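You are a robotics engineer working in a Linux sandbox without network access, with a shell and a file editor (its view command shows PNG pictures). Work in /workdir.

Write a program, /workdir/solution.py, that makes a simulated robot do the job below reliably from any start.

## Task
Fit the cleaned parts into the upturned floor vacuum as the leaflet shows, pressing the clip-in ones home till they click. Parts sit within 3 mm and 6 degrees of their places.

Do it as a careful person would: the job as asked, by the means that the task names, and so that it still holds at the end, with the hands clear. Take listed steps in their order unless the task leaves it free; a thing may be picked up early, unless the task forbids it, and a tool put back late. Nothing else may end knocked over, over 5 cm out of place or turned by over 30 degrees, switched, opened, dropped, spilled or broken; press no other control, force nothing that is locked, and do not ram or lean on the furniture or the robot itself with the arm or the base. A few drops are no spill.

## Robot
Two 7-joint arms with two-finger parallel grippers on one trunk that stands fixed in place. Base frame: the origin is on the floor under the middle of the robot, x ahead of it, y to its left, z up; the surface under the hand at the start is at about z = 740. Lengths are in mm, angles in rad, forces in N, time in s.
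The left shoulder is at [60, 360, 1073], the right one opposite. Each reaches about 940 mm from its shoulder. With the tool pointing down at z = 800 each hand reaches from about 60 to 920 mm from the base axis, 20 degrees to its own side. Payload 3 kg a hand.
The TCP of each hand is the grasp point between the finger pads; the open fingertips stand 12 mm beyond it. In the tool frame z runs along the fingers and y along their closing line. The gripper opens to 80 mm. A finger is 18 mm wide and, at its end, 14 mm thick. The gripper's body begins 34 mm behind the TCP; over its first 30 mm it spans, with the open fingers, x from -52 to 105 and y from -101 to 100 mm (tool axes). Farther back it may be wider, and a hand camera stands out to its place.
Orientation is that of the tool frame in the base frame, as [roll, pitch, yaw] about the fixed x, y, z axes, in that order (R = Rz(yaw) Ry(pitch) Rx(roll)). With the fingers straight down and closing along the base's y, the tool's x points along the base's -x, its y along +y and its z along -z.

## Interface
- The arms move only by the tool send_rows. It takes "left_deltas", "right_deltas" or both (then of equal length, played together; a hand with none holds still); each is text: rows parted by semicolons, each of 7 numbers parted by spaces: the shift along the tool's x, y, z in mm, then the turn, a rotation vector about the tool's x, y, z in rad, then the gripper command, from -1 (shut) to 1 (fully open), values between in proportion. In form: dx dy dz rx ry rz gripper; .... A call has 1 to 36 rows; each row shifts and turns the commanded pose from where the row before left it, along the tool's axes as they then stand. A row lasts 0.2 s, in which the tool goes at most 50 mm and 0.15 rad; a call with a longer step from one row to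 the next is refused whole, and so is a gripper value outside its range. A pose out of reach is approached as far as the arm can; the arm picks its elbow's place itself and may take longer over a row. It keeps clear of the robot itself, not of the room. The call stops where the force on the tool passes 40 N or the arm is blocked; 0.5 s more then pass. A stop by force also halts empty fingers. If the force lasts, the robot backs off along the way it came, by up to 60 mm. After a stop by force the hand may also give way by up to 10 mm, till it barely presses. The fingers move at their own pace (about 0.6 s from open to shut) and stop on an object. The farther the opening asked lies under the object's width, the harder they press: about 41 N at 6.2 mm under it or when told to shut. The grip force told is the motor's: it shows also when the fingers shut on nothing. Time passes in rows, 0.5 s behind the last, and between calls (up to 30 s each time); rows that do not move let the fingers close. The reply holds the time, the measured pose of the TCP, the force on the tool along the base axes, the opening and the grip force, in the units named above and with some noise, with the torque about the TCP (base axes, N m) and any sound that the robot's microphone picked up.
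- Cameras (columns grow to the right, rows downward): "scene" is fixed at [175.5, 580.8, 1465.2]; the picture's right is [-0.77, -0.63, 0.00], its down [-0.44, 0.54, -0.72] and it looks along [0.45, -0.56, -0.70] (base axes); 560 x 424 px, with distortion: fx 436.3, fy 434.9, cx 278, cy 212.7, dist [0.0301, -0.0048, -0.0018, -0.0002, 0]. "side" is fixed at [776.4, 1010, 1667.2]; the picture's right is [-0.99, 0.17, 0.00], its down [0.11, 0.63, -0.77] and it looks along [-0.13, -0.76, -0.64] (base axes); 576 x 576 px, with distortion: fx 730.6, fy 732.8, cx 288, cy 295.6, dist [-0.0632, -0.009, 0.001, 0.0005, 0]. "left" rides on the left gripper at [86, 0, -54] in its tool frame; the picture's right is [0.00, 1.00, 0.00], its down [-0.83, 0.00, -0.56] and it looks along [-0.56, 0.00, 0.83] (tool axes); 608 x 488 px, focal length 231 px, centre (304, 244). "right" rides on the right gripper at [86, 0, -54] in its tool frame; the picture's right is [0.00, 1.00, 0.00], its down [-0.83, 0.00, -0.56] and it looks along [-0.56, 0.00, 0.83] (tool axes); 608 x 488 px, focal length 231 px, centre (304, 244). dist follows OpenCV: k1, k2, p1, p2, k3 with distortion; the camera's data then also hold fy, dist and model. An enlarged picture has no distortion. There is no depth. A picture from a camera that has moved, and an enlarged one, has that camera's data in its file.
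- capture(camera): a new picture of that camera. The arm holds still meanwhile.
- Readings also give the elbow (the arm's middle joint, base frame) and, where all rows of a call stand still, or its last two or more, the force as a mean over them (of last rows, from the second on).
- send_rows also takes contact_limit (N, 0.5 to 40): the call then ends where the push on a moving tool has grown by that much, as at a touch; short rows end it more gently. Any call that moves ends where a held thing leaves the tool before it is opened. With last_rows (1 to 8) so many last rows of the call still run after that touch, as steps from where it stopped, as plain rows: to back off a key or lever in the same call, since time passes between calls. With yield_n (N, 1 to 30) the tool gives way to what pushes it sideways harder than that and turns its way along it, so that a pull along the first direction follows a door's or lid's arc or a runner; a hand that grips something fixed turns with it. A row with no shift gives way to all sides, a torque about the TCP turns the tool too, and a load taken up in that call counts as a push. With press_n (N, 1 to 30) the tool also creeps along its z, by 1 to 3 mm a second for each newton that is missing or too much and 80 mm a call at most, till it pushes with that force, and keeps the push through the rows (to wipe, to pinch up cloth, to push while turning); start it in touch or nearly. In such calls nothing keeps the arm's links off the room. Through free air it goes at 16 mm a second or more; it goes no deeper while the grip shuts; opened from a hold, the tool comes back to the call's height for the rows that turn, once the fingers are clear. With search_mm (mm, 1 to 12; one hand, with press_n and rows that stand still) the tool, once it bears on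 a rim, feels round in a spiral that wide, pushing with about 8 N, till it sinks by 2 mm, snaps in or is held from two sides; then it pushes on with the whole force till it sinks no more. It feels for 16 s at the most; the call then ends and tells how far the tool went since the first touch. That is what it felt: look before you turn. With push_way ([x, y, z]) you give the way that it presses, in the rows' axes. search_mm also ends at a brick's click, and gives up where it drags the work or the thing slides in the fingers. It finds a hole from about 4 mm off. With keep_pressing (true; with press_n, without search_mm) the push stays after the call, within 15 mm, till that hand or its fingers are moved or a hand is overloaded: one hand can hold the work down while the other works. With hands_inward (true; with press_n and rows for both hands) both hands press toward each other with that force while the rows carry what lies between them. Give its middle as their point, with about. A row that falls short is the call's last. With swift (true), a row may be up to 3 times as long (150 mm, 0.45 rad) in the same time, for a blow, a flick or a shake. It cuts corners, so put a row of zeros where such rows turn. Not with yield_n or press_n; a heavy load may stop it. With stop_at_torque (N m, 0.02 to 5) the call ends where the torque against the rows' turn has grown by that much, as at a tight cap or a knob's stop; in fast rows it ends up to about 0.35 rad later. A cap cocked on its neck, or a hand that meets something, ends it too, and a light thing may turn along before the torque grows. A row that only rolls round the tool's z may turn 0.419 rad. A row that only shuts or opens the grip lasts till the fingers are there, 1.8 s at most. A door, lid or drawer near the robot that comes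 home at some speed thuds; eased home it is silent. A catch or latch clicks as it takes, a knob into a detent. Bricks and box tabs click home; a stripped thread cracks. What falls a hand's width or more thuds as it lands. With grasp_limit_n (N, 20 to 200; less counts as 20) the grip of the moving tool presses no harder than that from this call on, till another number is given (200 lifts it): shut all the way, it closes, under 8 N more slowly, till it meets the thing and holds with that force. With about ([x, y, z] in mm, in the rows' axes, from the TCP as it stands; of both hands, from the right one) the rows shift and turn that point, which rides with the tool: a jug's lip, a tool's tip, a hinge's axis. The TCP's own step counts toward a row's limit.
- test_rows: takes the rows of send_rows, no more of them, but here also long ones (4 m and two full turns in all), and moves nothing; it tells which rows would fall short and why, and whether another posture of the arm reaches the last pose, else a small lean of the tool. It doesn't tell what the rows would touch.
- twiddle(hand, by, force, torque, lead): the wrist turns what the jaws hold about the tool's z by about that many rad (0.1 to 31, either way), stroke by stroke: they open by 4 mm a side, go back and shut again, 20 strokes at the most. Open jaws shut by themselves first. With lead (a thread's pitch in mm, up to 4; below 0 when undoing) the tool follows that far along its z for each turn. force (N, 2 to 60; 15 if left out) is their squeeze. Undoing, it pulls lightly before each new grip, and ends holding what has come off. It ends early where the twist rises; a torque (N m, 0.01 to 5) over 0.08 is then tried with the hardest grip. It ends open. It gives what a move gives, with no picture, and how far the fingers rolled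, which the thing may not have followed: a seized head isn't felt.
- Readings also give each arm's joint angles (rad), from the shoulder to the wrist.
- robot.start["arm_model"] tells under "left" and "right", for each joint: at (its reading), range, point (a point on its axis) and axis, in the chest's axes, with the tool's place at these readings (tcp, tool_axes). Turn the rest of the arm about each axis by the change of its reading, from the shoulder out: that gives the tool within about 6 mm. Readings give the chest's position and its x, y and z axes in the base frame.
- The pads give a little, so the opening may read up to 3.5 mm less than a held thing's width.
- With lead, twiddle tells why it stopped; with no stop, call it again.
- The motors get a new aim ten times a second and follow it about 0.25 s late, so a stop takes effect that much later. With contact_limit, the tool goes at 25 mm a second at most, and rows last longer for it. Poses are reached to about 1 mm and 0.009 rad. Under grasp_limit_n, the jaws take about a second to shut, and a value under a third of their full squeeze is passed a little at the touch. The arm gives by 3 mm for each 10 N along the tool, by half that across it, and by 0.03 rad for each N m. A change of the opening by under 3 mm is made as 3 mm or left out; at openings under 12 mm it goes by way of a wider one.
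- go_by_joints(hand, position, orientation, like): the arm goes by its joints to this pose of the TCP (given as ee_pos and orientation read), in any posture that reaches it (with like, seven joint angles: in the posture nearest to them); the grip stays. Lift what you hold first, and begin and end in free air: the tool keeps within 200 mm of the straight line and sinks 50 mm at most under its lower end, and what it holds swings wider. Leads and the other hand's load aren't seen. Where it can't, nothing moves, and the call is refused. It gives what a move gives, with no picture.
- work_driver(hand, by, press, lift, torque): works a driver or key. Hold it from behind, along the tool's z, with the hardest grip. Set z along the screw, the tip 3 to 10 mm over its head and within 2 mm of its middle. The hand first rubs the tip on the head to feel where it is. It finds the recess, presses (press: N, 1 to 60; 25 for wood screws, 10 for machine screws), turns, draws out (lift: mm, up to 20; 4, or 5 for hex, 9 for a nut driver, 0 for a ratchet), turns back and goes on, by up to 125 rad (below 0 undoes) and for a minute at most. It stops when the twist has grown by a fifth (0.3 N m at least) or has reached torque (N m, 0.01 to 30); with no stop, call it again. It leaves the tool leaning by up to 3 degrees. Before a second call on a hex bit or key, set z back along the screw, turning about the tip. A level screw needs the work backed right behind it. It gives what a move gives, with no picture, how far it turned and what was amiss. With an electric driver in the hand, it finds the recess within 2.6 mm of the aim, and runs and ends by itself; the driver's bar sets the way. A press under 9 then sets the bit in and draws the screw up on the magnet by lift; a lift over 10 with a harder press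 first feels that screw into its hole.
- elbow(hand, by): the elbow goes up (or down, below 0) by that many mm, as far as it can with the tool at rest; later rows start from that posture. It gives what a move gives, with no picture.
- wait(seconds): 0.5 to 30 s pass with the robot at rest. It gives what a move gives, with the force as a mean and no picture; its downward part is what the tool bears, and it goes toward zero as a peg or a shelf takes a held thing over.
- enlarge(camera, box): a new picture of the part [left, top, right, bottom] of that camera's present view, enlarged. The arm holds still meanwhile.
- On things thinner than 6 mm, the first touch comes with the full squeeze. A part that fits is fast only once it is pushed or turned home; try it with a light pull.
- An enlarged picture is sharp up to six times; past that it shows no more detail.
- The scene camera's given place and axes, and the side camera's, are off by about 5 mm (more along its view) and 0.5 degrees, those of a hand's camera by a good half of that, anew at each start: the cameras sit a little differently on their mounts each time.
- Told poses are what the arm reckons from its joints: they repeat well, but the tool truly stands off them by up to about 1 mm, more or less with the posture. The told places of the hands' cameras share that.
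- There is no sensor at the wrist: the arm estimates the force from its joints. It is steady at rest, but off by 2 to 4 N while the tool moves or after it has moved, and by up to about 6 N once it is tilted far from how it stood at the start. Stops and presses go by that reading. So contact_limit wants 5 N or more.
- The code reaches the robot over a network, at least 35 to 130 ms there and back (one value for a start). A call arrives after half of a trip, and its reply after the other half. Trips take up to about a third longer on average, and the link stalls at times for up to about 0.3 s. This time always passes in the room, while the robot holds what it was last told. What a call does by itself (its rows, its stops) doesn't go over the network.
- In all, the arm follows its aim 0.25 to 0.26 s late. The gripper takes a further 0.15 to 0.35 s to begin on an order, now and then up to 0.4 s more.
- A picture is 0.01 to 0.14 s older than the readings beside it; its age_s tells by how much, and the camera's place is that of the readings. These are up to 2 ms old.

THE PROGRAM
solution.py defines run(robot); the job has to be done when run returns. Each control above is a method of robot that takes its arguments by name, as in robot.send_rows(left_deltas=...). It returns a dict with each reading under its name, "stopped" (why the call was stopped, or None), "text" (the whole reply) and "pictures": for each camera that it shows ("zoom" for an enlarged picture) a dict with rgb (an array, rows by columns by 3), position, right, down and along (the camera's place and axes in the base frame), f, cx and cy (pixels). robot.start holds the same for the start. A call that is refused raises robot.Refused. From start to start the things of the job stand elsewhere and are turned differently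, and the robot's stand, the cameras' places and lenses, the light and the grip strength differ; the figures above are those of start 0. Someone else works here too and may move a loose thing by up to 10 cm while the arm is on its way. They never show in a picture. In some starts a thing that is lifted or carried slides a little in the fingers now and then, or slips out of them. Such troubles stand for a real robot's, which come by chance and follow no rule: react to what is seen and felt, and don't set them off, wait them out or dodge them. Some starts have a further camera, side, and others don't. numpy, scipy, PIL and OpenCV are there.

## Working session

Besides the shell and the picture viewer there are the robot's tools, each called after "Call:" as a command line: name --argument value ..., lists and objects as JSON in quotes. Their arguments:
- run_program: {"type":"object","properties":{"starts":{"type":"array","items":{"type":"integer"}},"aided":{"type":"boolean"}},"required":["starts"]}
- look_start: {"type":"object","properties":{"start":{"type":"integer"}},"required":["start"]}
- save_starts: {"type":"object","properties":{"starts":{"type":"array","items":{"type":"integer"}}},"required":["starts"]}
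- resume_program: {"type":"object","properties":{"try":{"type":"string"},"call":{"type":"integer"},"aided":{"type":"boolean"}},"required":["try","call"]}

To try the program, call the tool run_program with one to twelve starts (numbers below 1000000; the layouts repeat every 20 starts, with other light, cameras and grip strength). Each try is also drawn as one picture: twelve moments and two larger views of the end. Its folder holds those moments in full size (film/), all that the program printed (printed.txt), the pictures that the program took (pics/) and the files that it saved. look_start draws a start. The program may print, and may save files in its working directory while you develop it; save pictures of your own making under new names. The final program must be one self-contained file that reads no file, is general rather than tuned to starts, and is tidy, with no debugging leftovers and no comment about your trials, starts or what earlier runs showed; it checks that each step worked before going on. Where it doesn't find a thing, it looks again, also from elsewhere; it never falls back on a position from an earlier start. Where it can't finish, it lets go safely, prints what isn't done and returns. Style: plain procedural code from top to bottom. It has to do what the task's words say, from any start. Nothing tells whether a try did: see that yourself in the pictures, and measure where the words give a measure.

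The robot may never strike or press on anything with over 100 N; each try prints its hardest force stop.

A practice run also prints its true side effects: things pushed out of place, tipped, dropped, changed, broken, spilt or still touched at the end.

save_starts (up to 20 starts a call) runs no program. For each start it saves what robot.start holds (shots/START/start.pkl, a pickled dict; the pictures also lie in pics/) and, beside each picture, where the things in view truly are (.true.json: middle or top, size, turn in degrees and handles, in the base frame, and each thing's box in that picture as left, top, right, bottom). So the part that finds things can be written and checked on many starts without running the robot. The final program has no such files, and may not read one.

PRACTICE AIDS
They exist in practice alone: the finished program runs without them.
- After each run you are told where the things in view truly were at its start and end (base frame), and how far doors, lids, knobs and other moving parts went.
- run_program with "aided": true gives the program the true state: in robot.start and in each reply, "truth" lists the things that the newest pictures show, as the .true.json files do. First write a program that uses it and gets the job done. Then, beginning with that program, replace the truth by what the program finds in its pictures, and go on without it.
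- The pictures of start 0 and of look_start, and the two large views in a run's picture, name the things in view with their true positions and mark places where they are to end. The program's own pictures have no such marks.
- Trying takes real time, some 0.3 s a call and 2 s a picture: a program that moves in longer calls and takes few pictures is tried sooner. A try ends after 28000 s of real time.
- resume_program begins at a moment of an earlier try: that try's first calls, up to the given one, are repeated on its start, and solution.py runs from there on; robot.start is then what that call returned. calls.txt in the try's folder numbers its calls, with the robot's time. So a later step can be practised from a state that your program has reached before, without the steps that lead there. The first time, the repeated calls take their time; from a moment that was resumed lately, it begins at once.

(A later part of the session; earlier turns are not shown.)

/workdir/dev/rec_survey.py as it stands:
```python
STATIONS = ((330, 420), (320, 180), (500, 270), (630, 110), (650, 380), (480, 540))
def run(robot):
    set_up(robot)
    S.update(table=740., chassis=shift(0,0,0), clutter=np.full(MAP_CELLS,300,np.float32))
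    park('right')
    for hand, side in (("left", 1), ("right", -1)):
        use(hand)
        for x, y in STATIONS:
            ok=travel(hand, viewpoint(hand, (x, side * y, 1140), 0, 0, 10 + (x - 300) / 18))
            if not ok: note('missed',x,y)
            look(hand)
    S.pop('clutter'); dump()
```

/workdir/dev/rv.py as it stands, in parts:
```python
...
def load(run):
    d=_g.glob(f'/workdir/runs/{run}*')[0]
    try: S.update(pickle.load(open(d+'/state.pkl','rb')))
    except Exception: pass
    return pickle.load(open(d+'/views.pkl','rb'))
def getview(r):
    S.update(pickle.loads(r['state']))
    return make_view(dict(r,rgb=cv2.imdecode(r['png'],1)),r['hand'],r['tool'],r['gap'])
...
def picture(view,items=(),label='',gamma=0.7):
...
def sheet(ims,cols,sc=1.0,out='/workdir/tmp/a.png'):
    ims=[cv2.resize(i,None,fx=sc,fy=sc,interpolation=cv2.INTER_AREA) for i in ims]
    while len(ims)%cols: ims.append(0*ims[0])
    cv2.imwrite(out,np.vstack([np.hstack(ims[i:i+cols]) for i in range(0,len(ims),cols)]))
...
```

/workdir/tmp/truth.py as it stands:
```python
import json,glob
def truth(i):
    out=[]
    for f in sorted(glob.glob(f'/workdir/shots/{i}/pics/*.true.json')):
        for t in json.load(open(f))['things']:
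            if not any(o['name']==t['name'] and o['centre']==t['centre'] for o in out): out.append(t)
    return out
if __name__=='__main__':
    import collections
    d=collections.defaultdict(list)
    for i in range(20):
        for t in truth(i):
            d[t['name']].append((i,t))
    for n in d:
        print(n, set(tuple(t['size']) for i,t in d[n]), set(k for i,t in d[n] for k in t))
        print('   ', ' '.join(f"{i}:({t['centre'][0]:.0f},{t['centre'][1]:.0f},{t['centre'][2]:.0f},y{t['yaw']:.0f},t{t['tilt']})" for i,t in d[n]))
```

Call:
run_program --starts '[20,22,26,30,33,36,37,38,39,31]' --aided true

```text
start 20: the program ran to its end; ended at 43 s after 40 calls; force stops 0; side effects: none; picture: runs/011_start20/film.png
truly, at the start (base frame, mm): floor vacuum chassis middle [650.0, -17.0, 773.0], turned -88.0 degrees; bristle roller middle [520.0, 329.0, 754.0], turned -116.0 degrees; rubber roller middle [448.0, -6.0, 754.0], turned -97.0 degrees; battery pack middle [667.0, -227.0, 750.0], turned -119.0 degrees; dust cup middle [553.0, -234.0, 762.0], turned 68.0 degrees; pleated filter middle [499.0, -426.0, 757.0], turned 80.0 degrees; brush guard middle [680.0, 235.0, 746.0], turned -80.0 degrees; wheel unit middle [511.0, 195.0, 755.0], turned -24.0 degrees; wheel unit middle [795.0, 328.0, 755.0], turned -30.0 degrees; battery cover middle [687.0, -348.0, 747.0], turned -75.0 degrees; ball caster middle [462.0, -351.0, 752.0], turned -58.0 degrees; corner brush middle [770.0, -225.0, 748.0], turned -66.0 degrees; corner brush middle [834.0, -359.0, 748.0], turned -94.0 degrees; dust cup lid middle [459.0, -182.0, 746.0], turned -94.0 degrees; caster stand middle [599.0, -355.0, 749.0], turned -90.0 degrees; trigger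 head middle [577.0, -495.0, 772.0], turned 0.0 degrees
truly, at the end (base frame, mm): floor vacuum chassis middle [650.0, -17.0, 773.0], turned -88.0 degrees; bristle roller middle [520.0, 329.0, 754.0], turned -116.0 degrees; rubber roller middle [448.0, -6.0, 754.0], turned -97.0 degrees; battery pack middle [667.0, -227.0, 750.0], turned -119.0 degrees; dust cup middle [553.0, -234.0, 762.0], turned 68.0 degrees; pleated filter middle [499.0, -426.0, 757.0], turned 80.0 degrees; brush guard middle [680.0, 235.0, 746.0], turned -80.0 degrees; wheel unit middle [511.0, 195.0, 755.0], turned -24.0 degrees; wheel unit middle [795.0, 328.0, 755.0], turned -30.0 degrees; battery cover middle [687.0, -348.0, 747.0], turned -75.0 degrees; ball caster middle [462.0, -351.0, 752.0], turned -58.0 degrees; corner brush middle [770.0, -225.0, 748.0], turned -66.0 degrees; corner brush middle [834.0, -359.0, 748.0], turned -94.0 degrees; dust cup lid middle [459.0, -182.0, 746.0], turned -94.0 degrees; green label bottle middle [594.0, -580.0, 800.0], turned -90.0 degrees; trigger head middle [577.0, -495.0, 772.0], turned 0.0 degrees
[40 t42] real seconds 29.81

start 22: the program ran to its end; ended at 41 s after 40 calls; force stops 0; side effects: none; picture: runs/011_start22/film.png
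truly, at the start (base frame, mm): floor vacuum chassis middle [555.0, 117.0, 773.0], turned -89.0 degrees; bristle roller middle [337.0, 111.0, 754.0], turned -101.0 degrees; rubber roller middle [407.0, 364.0, 754.0], turned -97.0 degrees; battery pack middle [459.0, -319.0, 751.0], turned -173.0 degrees; dust cup middle [424.0, -135.0, 762.0], turned -90.0 degrees; pleated filter middle [520.0, -193.0, 757.0], turned 104.0 degrees; brush guard middle [550.0, 362.0, 746.0], turned -108.0 degrees; wheel unit middle [655.0, 388.0, 770.0], turned -10.0 degrees; wheel unit middle [711.0, 476.0, 755.0], turned -122.0 degrees; battery cover middle [608.0, -242.0, 747.0], turned -43.0 degrees; ball caster middle [515.0, -117.0, 752.0], turned 88.0 degrees; corner brush middle [356.0, -27.0, 748.0], turned 96.0 degrees; corner brush middle [792.0, -187.0, 748.0], turned -119.0 degrees; dust cup lid middle [345.0, -186.0, 746.0], turned 95.0 degrees; red label bottle middle [579.0, -400.0, 800.0], turned -90.0 degrees; trigger head middle [477.0, -395.0, 772.0], turned 0.0 degrees
truly, at the end (base frame, mm): floor vacuum chassis middle [555.0, 117.0, 773.0], turned -89.0 degrees; bristle roller middle [337.0, 111.0, 754.0], turned -101.0 degrees; rubber roller middle [407.0, 364.0, 754.0], turned -97.0 degrees; battery pack middle [459.0, -319.0, 751.0], turned -173.0 degrees; dust cup middle [424.0, -135.0, 762.0], turned -90.0 degrees; pleated filter middle [520.0, -193.0, 757.0], turned 104.0 degrees; brush guard middle [550.0, 362.0, 746.0], turned -108.0 degrees; wheel unit middle [655.0, 388.0, 770.0], turned -10.0 degrees; wheel unit middle [711.0, 476.0, 755.0], turned -122.0 degrees; battery cover middle [608.0, -242.0, 747.0], turned -43.0 degrees; ball caster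 middle [515.0, -117.0, 752.0], turned 88.0 degrees; corner brush middle [792.0, -187.0, 748.0], turned -119.0 degrees; dust cup lid middle [345.0, -186.0, 746.0], turned 95.0 degrees; dip tube middle [658.0, -645.0, 811.0], turned -90.0 degrees; green label bottle middle [494.0, -480.0, 800.0], turned -90.0 degrees; dip tube middle [658.0, -697.0, 811.0], turned -90.0 degrees
[40 t41] real seconds 28.04

start 26: the program ran to its end; ended at 40 s after 40 calls; force stops 0; side effects: none; picture: runs/011_start26/film.png
truly, at the start (base frame, mm): floor vacuum chassis middle [592.0, 93.0, 773.0], turned -91.0 degrees; bristle roller middle [408.0, 358.0, 754.0], turned 80.0 degrees; rubber roller middle [481.0, 346.0, 754.0], turned -88.0 degrees; battery pack middle [570.0, -135.0, 750.0], turned -78.0 degrees; dust cup middle [390.0, -141.0, 762.0], turned -166.0 degrees; pleated filter middle [379.0, -34.0, 757.0], turned -12.0 degrees; brush guard middle [603.0, 402.0, 746.0], turned -96.0 degrees; wheel unit middle [732.0, 430.0, 755.0], turned 159.0 degrees; wheel unit middle [668.0, 246.0, 755.0], turned -172.0 degrees; battery cover middle [602.0, -257.0, 747.0], turned 4.0 degrees; ball caster middle [368.0, -272.0, 752.0], turned 170.0 degrees; corner brush middle [660.0, -145.0, 748.0], turned -68.0 degrees; corner brush middle [820.0, -254.0, 748.0], turned -92.0 degrees; dust cup lid middle [501.0, -129.0, 746.0], turned -84.0 degrees; caster stand middle [499.0, -255.0, 749.0], turned -90.0 degrees; trigger head middle [477.0, -395.0, 772.0], turned 0.0 degrees
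truly, at the end (base frame, mm): floor vacuum chassis middle [592.0, 93.0, 773.0], turned -91.0 degrees; bristle roller middle [408.0, 358.0, 754.0], turned 80.0 degrees; rubber roller middle [481.0, 346.0, 754.0], turned -88.0 degrees; battery pack middle [570.0, -135.0, 750.0], turned -78.0 degrees; dust cup middle [390.0, -141.0, 762.0], turned -166.0 degrees; pleated filter middle [379.0, -34.0, 757.0], turned -12.0 degrees; brush guard middle [603.0, 402.0, 746.0], turned -96.0 degrees; wheel unit middle [732.0, 430.0, 755.0], turned 159.0 degrees; wheel unit middle [668.0, 246.0, 755.0], turned -172.0 degrees; battery cover middle [602.0, -257.0, 747.0], turned 4.0 degrees; ball caster middle [368.0, -272.0, 752.0], turned 170.0 degrees; corner brush middle [660.0, -145.0, 748.0], turned -68.0 degrees; corner brush middle [820.0, -254.0, 748.0], turned -92.0 degrees; dust cup lid middle [501.0, -129.0, 746.0], turned -84.0 degrees; dip tube middle [658.0, -645.0, 811.0], turned -90.0 degrees; green label bottle middle [494.0, -480.0, 800.0], turned -90.0 degrees
[40 t40] real seconds 28.08

start 30: the program ran to its end; ended at 41 s after 40 calls; force stops 0; side effects: none; picture: runs/011_start30/film.png
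truly, at the start (base frame, mm): floor vacuum chassis middle [489.0, -10.0, 773.0], turned -90.0 degrees; bristle roller middle [337.0, 341.0, 754.0], turned -37.0 degrees; rubber roller middle [443.0, 238.0, 754.0], turned -94.0 degrees; battery pack middle [661.0, -89.0, 750.0], turned 84.0 degrees; dust cup middle [364.0, -235.0, 762.0], turned -71.0 degrees; pleated filter middle [307.0, -118.0, 757.0], turned 130.0 degrees; brush guard middle [538.0, 261.0, 746.0], turned -83.0 degrees; wheel unit middle [681.0, 357.0, 755.0], turned 110.0 degrees; wheel unit middle [648.0, 228.0, 755.0], turned -173.0 degrees; battery cover middle [567.0, -301.0, 747.0], turned -93.0 degrees; ball caster middle [342.0, -388.0, 752.0], turned 33.0 degrees; corner brush middle [571.0, -199.0, 748.0], turned 5.0 degrees; corner brush middle [659.0, -316.0, 748.0], turned -106.0 degrees; dust cup lid middle [455.0, -234.0, 746.0], turned -87.0 degrees; red label bottle middle [529.0, -500.0, 800.0], turned -90.0 degrees; caster stand middle [449.0, -355.0, 749.0], turned -90.0 degrees
truly, at the end (base frame, mm): floor vacuum chassis middle [489.0, -10.0, 773.0], turned -90.0 degrees; bristle roller middle [337.0, 341.0, 754.0], turned -37.0 degrees; rubber roller middle [443.0, 238.0, 754.0], turned -94.0 degrees; battery pack middle [661.0, -89.0, 750.0], turned 84.0 degrees; dust cup middle [364.0, -235.0, 762.0], turned -71.0 degrees; pleated filter middle [307.0, -118.0, 757.0], turned 130.0 degrees; brush guard middle [538.0, 261.0, 746.0], turned -83.0 degrees; wheel unit middle [681.0, 357.0, 755.0], turned 110.0 degrees; wheel unit middle [648.0, 228.0, 755.0], turned -173.0 degrees; battery cover middle [567.0, -301.0, 747.0], turned -93.0 degrees; ball caster middle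 [342.0, -388.0, 752.0], turned 33.0 degrees; corner brush middle [571.0, -199.0, 748.0], turned 5.0 degrees; corner brush middle [659.0, -316.0, 748.0], turned -106.0 degrees; dust cup lid middle [455.0, -234.0, 746.0], turned -87.0 degrees; red label bottle middle [529.0, -500.0, 800.0], turned -90.0 degrees; trigger head middle [582.0, -590.0, 772.0], turned 0.0 degrees
[40 t40] real seconds 27.27

start 33: the program ran to its end; ended at 40 s after 40 calls; force stops 0; side effects: none; picture: runs/011_start33/film.png
truly, at the start (base frame, mm): floor vacuum chassis middle [539.0, 90.0, 773.0], turned -90.0 degrees; bristle roller middle [366.0, 241.0, 754.0], turned -89.0 degrees; rubber roller middle [463.0, 401.0, 754.0], turned -92.0 degrees; battery pack middle [787.0, -245.0, 750.0], turned 14.0 degrees; dust cup middle [416.0, -124.0, 762.0], turned -75.0 degrees; pleated filter middle [392.0, -260.0, 757.0], turned -34.0 degrees; brush guard middle [580.0, 420.0, 746.0], turned -93.0 degrees; wheel unit middle [384.0, 379.0, 755.0], turned -71.0 degrees; wheel unit middle [599.0, 264.0, 755.0], turned -61.0 degrees; battery cover middle [597.0, -145.0, 747.0], turned -95.0 degrees; ball caster middle [335.0, -165.0, 752.0], turned 20.0 degrees; corner brush middle [681.0, -154.0, 748.0], turned -167.0 degrees; corner brush middle [632.0, -277.0, 748.0], turned 36.0 degrees; dust cup lid middle [507.0, -149.0, 746.0], turned -85.0 degrees; caster stand middle [499.0, -255.0, 749.0], turned -90.0 degrees; trigger head middle [477.0, -395.0, 772.0], turned 0.0 degrees
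truly, at the end (base frame, mm): floor vacuum chassis middle [539.0, 90.0, 773.0], turned -90.0 degrees; bristle roller middle [366.0, 241.0, 754.0], turned -89.0 degrees; rubber roller middle [463.0, 401.0, 754.0], turned -92.0 degrees; battery pack middle [787.0, -245.0, 750.0], turned 14.0 degrees; dust cup middle [416.0, -124.0, 762.0], turned -75.0 degrees; pleated filter middle [392.0, -260.0, 757.0], turned -34.0 degrees; brush guard middle [580.0, 420.0, 746.0], turned -93.0 degrees; wheel unit middle [384.0, 379.0, 755.0], turned -71.0 degrees; wheel unit middle [599.0, 264.0, 755.0], turned -61.0 degrees; battery cover middle [597.0, -145.0, 747.0], turned -95.0 degrees; ball caster middle [335.0, -165.0, 752.0], turned 20.0 degrees; corner brush middle [681.0, -154.0, 748.0], turned -167.0 degrees; corner brush middle [632.0, -277.0, 748.0], turned 36.0 degrees; dust cup lid middle [507.0, -149.0, 746.0], turned -85.0 degrees; dip tube middle [658.0, -645.0, 811.0], turned -90.0 degrees; green label bottle middle [494.0, -480.0, 800.0], turned -90.0 degrees
[40 t40] real seconds 26.62

start 36: the program ran to its end; ended at 43 s after 40 calls; force stops 0; side effects: none; picture: runs/011_start36/film.png
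truly, at the start (base frame, mm): floor vacuum chassis middle [535.0, 63.0, 773.0], turned -8.0 degrees; bristle roller middle [442.0, 309.0, 754.0], turned 89.0 degrees; rubber roller middle [532.0, 314.0, 754.0], turned -77.0 degrees; battery pack middle [682.0, -167.0, 750.0], turned -158.0 degrees; dust cup middle [469.0, -176.0, 762.0], turned -89.0 degrees; pleated filter middle [400.0, -294.0, 757.0], turned 90.0 degrees; brush guard middle [632.0, 336.0, 746.0], turned -91.0 degrees; wheel unit middle [713.0, 321.0, 770.0], turned -8.0 degrees; wheel unit middle [878.0, 300.0, 755.0], turned -43.0 degrees; battery cover middle [611.0, -313.0, 747.0], turned 89.0 degrees; ball caster middle [718.0, -262.0, 752.0], turned -165.0 degrees; corner brush middle [379.0, -213.0, 748.0], turned 112.0 degrees; corner brush middle [794.0, -345.0, 748.0], turned -25.0 degrees; dust cup lid middle [595.0, -169.0, 746.0], turned -83.0 degrees; caster stand middle [549.0, -305.0, 749.0], turned -90.0 degrees; red label bottle middle [629.0, -450.0, 800.0], turned -90.0 degrees
truly, at the end (base frame, mm): floor vacuum chassis middle [535.0, 63.0, 773.0], turned -8.0 degrees; bristle roller middle [442.0, 309.0, 754.0], turned 89.0 degrees; rubber roller middle [532.0, 314.0, 754.0], turned -77.0 degrees; battery pack middle [682.0, -167.0, 750.0], turned -158.0 degrees; dust cup middle [469.0, -176.0, 762.0], turned -89.0 degrees; pleated filter middle [400.0, -294.0, 757.0], turned 90.0 degrees; brush guard middle [632.0, 336.0, 746.0], turned -91.0 degrees; wheel unit middle [713.0, 321.0, 770.0], turned -8.0 degrees; wheel unit middle [878.0, 300.0, 755.0], turned -43.0 degrees; battery cover middle [611.0, -313.0, 747.0], turned 89.0 degrees; ball caster middle [718.0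, -262.0, 752.0], turned -165.0 degrees; corner brush middle [379.0, -213.0, 748.0], turned 112.0 degrees; corner brush middle [794.0, -345.0, 748.0], turned -25.0 degrees; dust cup lid middle [595.0, -169.0, 746.0], turned -83.0 degrees; green label bottle middle [544.0, -530.0, 800.0], turned -90.0 degrees; red label bottle middle [629.0, -450.0, 800.0], turned -90.0 degrees
[40 t43] real seconds 28.88

start 37: the program ran to its end; ended at 41 s after 40 calls; force stops 0; side effects: none; picture: runs/011_start37/film.png
truly, at the start (base frame, mm): floor vacuum chassis middle [687.0, 24.0, 773.0], turned -88.0 degrees; bristle roller middle [499.0, 265.0, 754.0], turned 81.0 degrees; rubber roller middle [568.0, 272.0, 754.0], turned 95.0 degrees; battery pack middle [674.0, -374.0, 751.0], turned 0.0 degrees; dust cup middle [476.0, -172.0, 762.0], turned -125.0 degrees; pleated filter middle [480.0, -362.0, 757.0], turned -138.0 degrees; brush guard middle [695.0, 291.0, 746.0], turned -78.0 degrees; wheel unit middle [820.0, 343.0, 755.0], turned 57.0 degrees; wheel unit middle [705.0, 446.0, 755.0], turned -71.0 degrees; battery cover middle [722.0, -306.0, 747.0], turned -1.0 degrees; ball caster middle [486.0, -40.0, 752.0], turned 144.0 degrees; corner brush middle [678.0, -187.0, 748.0], turned 103.0 degrees; corner brush middle [893.0, -268.0, 748.0], turned -26.0 degrees; dust cup lid middle [585.0, -194.0, 746.0], turned -87.0 degrees; caster stand middle [599.0, -305.0, 749.0], turned -90.0 degrees; trigger head middle [577.0, -445.0, 772.0], turned 0.0 degrees
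truly, at the end (base frame, mm): floor vacuum chassis middle [687.0, 24.0, 773.0], turned -88.0 degrees; bristle roller middle [499.0, 265.0, 754.0], turned 81.0 degrees; rubber roller middle [568.0, 272.0, 754.0], turned 95.0 degrees; battery pack middle [674.0, -374.0, 751.0], turned 0.0 degrees; dust cup middle [476.0, -172.0, 762.0], turned -125.0 degrees; pleated filter middle [480.0, -362.0, 757.0], turned -138.0 degrees; brush guard middle [695.0, 291.0, 746.0], turned -78.0 degrees; wheel unit middle [820.0, 343.0, 755.0], turned 57.0 degrees; wheel unit middle [705.0, 446.0, 755.0], turned -71.0 degrees; battery cover middle [722.0, -306.0, 747.0], turned -1.0 degrees; ball caster middle [486.0, -40.0, 752.0], turned 144.0 degrees; corner brush middle [678.0, -187.0, 748.0], turned 103.0 degrees; corner brush middle [893.0, -268.0, 748.0], turned -26.0 degrees; dust cup lid middle [585.0, -194.0, 746.0], turned -87.0 degrees; green label bottle middle [594.0, -530.0, 800.0], turned -90.0 degrees; trigger head middle [577.0, -445.0, 772.0], turned 0.0 degrees
[40 t41] real seconds 28.07

start 38: the program ran to its end; ended at 41 s after 40 calls; force stops 0; side effects: none; picture: runs/011_start38/film.png
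truly, at the start (base frame, mm): floor vacuum chassis middle [589.0, 140.0, 773.0], turned -90.0 degrees; bristle roller middle [407.0, 374.0, 754.0], turned -94.0 degrees; rubber roller middle [494.0, 391.0, 754.0], turned -103.0 degrees; battery pack middle [627.0, -274.0, 751.0], turned 131.0 degrees; dust cup middle [408.0, -38.0, 762.0], turned -88.0 degrees; pleated filter middle [528.0, -138.0, 757.0], turned -27.0 degrees; brush guard middle [623.0, 385.0, 746.0], turned -95.0 degrees; wheel unit middle [737.0, 457.0, 755.0], turned 103.0 degrees; wheel unit middle [760.0, 156.0, 755.0], turned -2.0 degrees; battery cover middle [630.0, -167.0, 747.0], turned 5.0 degrees; ball caster middle [479.0, -44.0, 752.0], turned -175.0 degrees; corner brush middle [715.0, -73.0, 748.0], turned -79.0 degrees; corner brush middle [861.0, -170.0, 748.0], turned 138.0 degrees; dust cup lid middle [447.0, -218.0, 746.0], turned 97.0 degrees; red label bottle middle [629.0, -350.0, 800.0], turned -90.0 degrees; trigger head middle [527.0, -345.0, 772.0], turned 0.0 degrees
truly, at the end (base frame, mm): floor vacuum chassis middle [589.0, 140.0, 773.0], turned -90.0 degrees; bristle roller middle [407.0, 374.0, 754.0], turned -94.0 degrees; rubber roller middle [494.0, 391.0, 754.0], turned -103.0 degrees; battery pack middle [627.0, -274.0, 751.0], turned 131.0 degrees; dust cup middle [408.0, -38.0, 762.0], turned -88.0 degrees; pleated filter middle [528.0, -138.0, 757.0], turned -27.0 degrees; brush guard middle [623.0, 385.0, 746.0], turned -95.0 degrees; wheel unit middle [737.0, 457.0, 755.0], turned 103.0 degrees; wheel unit middle [760.0, 156.0, 755.0], turned -2.0 degrees; battery cover middle [630.0, -167.0, 747.0], turned 5.0 degrees; ball caster middle [479.0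, -44.0, 752.0], turned -175.0 degrees; corner brush middle [715.0, -73.0, 748.0], turned -79.0 degrees; corner brush middle [861.0, -170.0, 748.0], turned 138.0 degrees; dust cup lid middle [447.0, -218.0, 746.0], turned 97.0 degrees; dip tube middle [707.0, -595.0, 811.0], turned -90.0 degrees; dip tube middle [707.0, -647.0, 811.0], turned -90.0 degrees
[40 t41] real seconds 27.9

start 39: the program ran to its end; ended at 41 s after 40 calls; force stops 0; side effects: none; picture: runs/011_start39/film.png
truly, at the start (base frame, mm): floor vacuum chassis middle [585.0, 142.0, 773.0], turned -86.0 degrees; bristle roller middle [422.0, 395.0, 754.0], turned -90.0 degrees; rubber roller middle [487.0, 433.0, 754.0], turned -75.0 degrees; battery pack middle [373.0, 45.0, 750.0], turned 19.0 degrees; dust cup middle [425.0, -96.0, 762.0], turned -81.0 degrees; pleated filter middle [379.0, -228.0, 757.0], turned 2.0 degrees; brush guard middle [658.0, 474.0, 746.0], turned -6.0 degrees; wheel unit middle [608.0, 360.0, 755.0], turned -65.0 degrees; wheel unit middle [350.0, 334.0, 755.0], turned -86.0 degrees; battery cover middle [578.0, -228.0, 747.0], turned -73.0 degrees; ball caster middle [336.0, -149.0, 752.0], turned -101.0 degrees; corner brush middle [796.0, -139.0, 748.0], turned -119.0 degrees; corner brush middle [772.0, -259.0, 748.0], turned 117.0 degrees; dust cup lid middle [574.0, -96.0, 746.0], turned -80.0 degrees; red label bottle middle [579.0, -350.0, 800.0], turned -90.0 degrees; caster stand middle [499.0, -205.0, 749.0], turned -90.0 degrees
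truly, at the end (base frame, mm): floor vacuum chassis middle [585.0, 142.0, 773.0], turned -86.0 degrees; bristle roller middle [422.0, 395.0, 754.0], turned -90.0 degrees; rubber roller middle [487.0, 433.0, 754.0], turned -75.0 degrees; battery pack middle [373.0, 45.0, 750.0], turned 19.0 degrees; dust cup middle [425.0, -96.0, 762.0], turned -81.0 degrees; pleated filter middle [379.0, -228.0, 757.0], turned 2.0 degrees; brush guard middle [658.0, 474.0, 746.0], turned -6.0 degrees; wheel unit middle [608.0, 360.0, 755.0], turned -65.0 degrees; wheel unit middle [350.0, 334.0, 755.0], turned -86.0 degrees; battery cover middle [578.0, -228.0, 747.0], turned -73.0 degrees; ball caster middle [336.0, -149.0, 752.0], turned -101.0 degrees; corner brush middle [796.0, -139.0, 748.0], turned -119.0 degrees; corner brush middle [772.0, -259.0, 748.0], turned 117.0 degrees; dust cup lid middle [574.0, -96.0, 746.0], turned -80.0 degrees; dip tube middle [657.0, -595.0, 811.0], turned -90.0 degrees; dip tube middle [657.0, -647.0, 811.0], turned -90.0 degrees
[40 t41] real seconds 28.92

start 31: the program ran to its end; ended at 41 s after 40 calls; force stops 0; side effects: none; picture: runs/011_start31/film.png
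truly, at the start (base frame, mm): floor vacuum chassis middle [477.0, 59.0, 773.0], turned 89.0 degrees; bristle roller middle [313.0, 331.0, 754.0], turned 75.0 degrees; rubber roller middle [287.0, 107.0, 754.0], turned 88.0 degrees; battery pack middle [286.0, -178.0, 750.0], turned 60.0 degrees; dust cup middle [370.0, -203.0, 762.0], turned -93.0 degrees; pleated filter middle [346.0, -327.0, 757.0], turned -121.0 degrees; brush guard middle [520.0, 343.0, 746.0], turned -84.0 degrees; wheel unit middle [408.0, 374.0, 755.0], turned 23.0 degrees; wheel unit middle [661.0, 355.0, 755.0], turned -153.0 degrees; battery cover middle [549.0, -285.0, 747.0], turned -110.0 degrees; ball caster middle [681.0, -342.0, 752.0], turned 2.0 degrees; corner brush middle [609.0, -164.0, 748.0], turned -62.0 degrees; corner brush middle [687.0, -274.0, 748.0], turned -3.0 degrees; dust cup lid middle [499.0, -153.0, 746.0], turned -91.0 degrees; caster stand middle [449.0, -305.0, 749.0], turned -90.0 degrees; red label bottle middle [529.0, -450.0, 800.0], turned -90.0 degrees
truly, at the end (base frame, mm): floor vacuum chassis middle [477.0, 59.0, 773.0], turned 89.0 degrees; bristle roller middle [313.0, 331.0, 754.0], turned 75.0 degrees; rubber roller middle [287.0, 107.0, 754.0], turned 88.0 degrees; battery pack middle [286.0, -178.0, 750.0], turned 60.0 degrees; dust cup middle [370.0, -203.0, 762.0], turned -93.0 degrees; pleated filter middle [346.0, -327.0, 757.0], turned -121.0 degrees; brush guard middle [520.0, 343.0, 746.0], turned -84.0 degrees; wheel unit middle [408.0, 374.0, 755.0], turned 23.0 degrees; wheel unit middle [661.0, 355.0, 755.0], turned -153.0 degrees; battery cover middle [549.0, -285.0, 747.0], turned -110.0 degrees; ball caster middle [681.0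, -342.0, 752.0], turned 2.0 degrees; corner brush middle [609.0, -164.0, 748.0], turned -62.0 degrees; corner brush middle [687.0, -274.0, 748.0], turned -3.0 degrees; dust cup lid middle [499.0, -153.0, 746.0], turned -91.0 degrees; dip tube middle [607.0, -695.0, 811.0], turned -90.0 degrees; trigger head middle [582.0, -540.0, 772.0], turned 0.0 degrees
[40 t41] real seconds 27.35
```

```bash
cd /workdir && cat > tmp/t3.py <<'EOF'
exec(open('/workdir/dev/rv.py').read())
R=load('011_start38')
sheet([picture(getview(r),label=i) for i,r in enumerate(R)],4,0.66)
EOF
python3 tmp/t3.py
```

```text
(no output)
```

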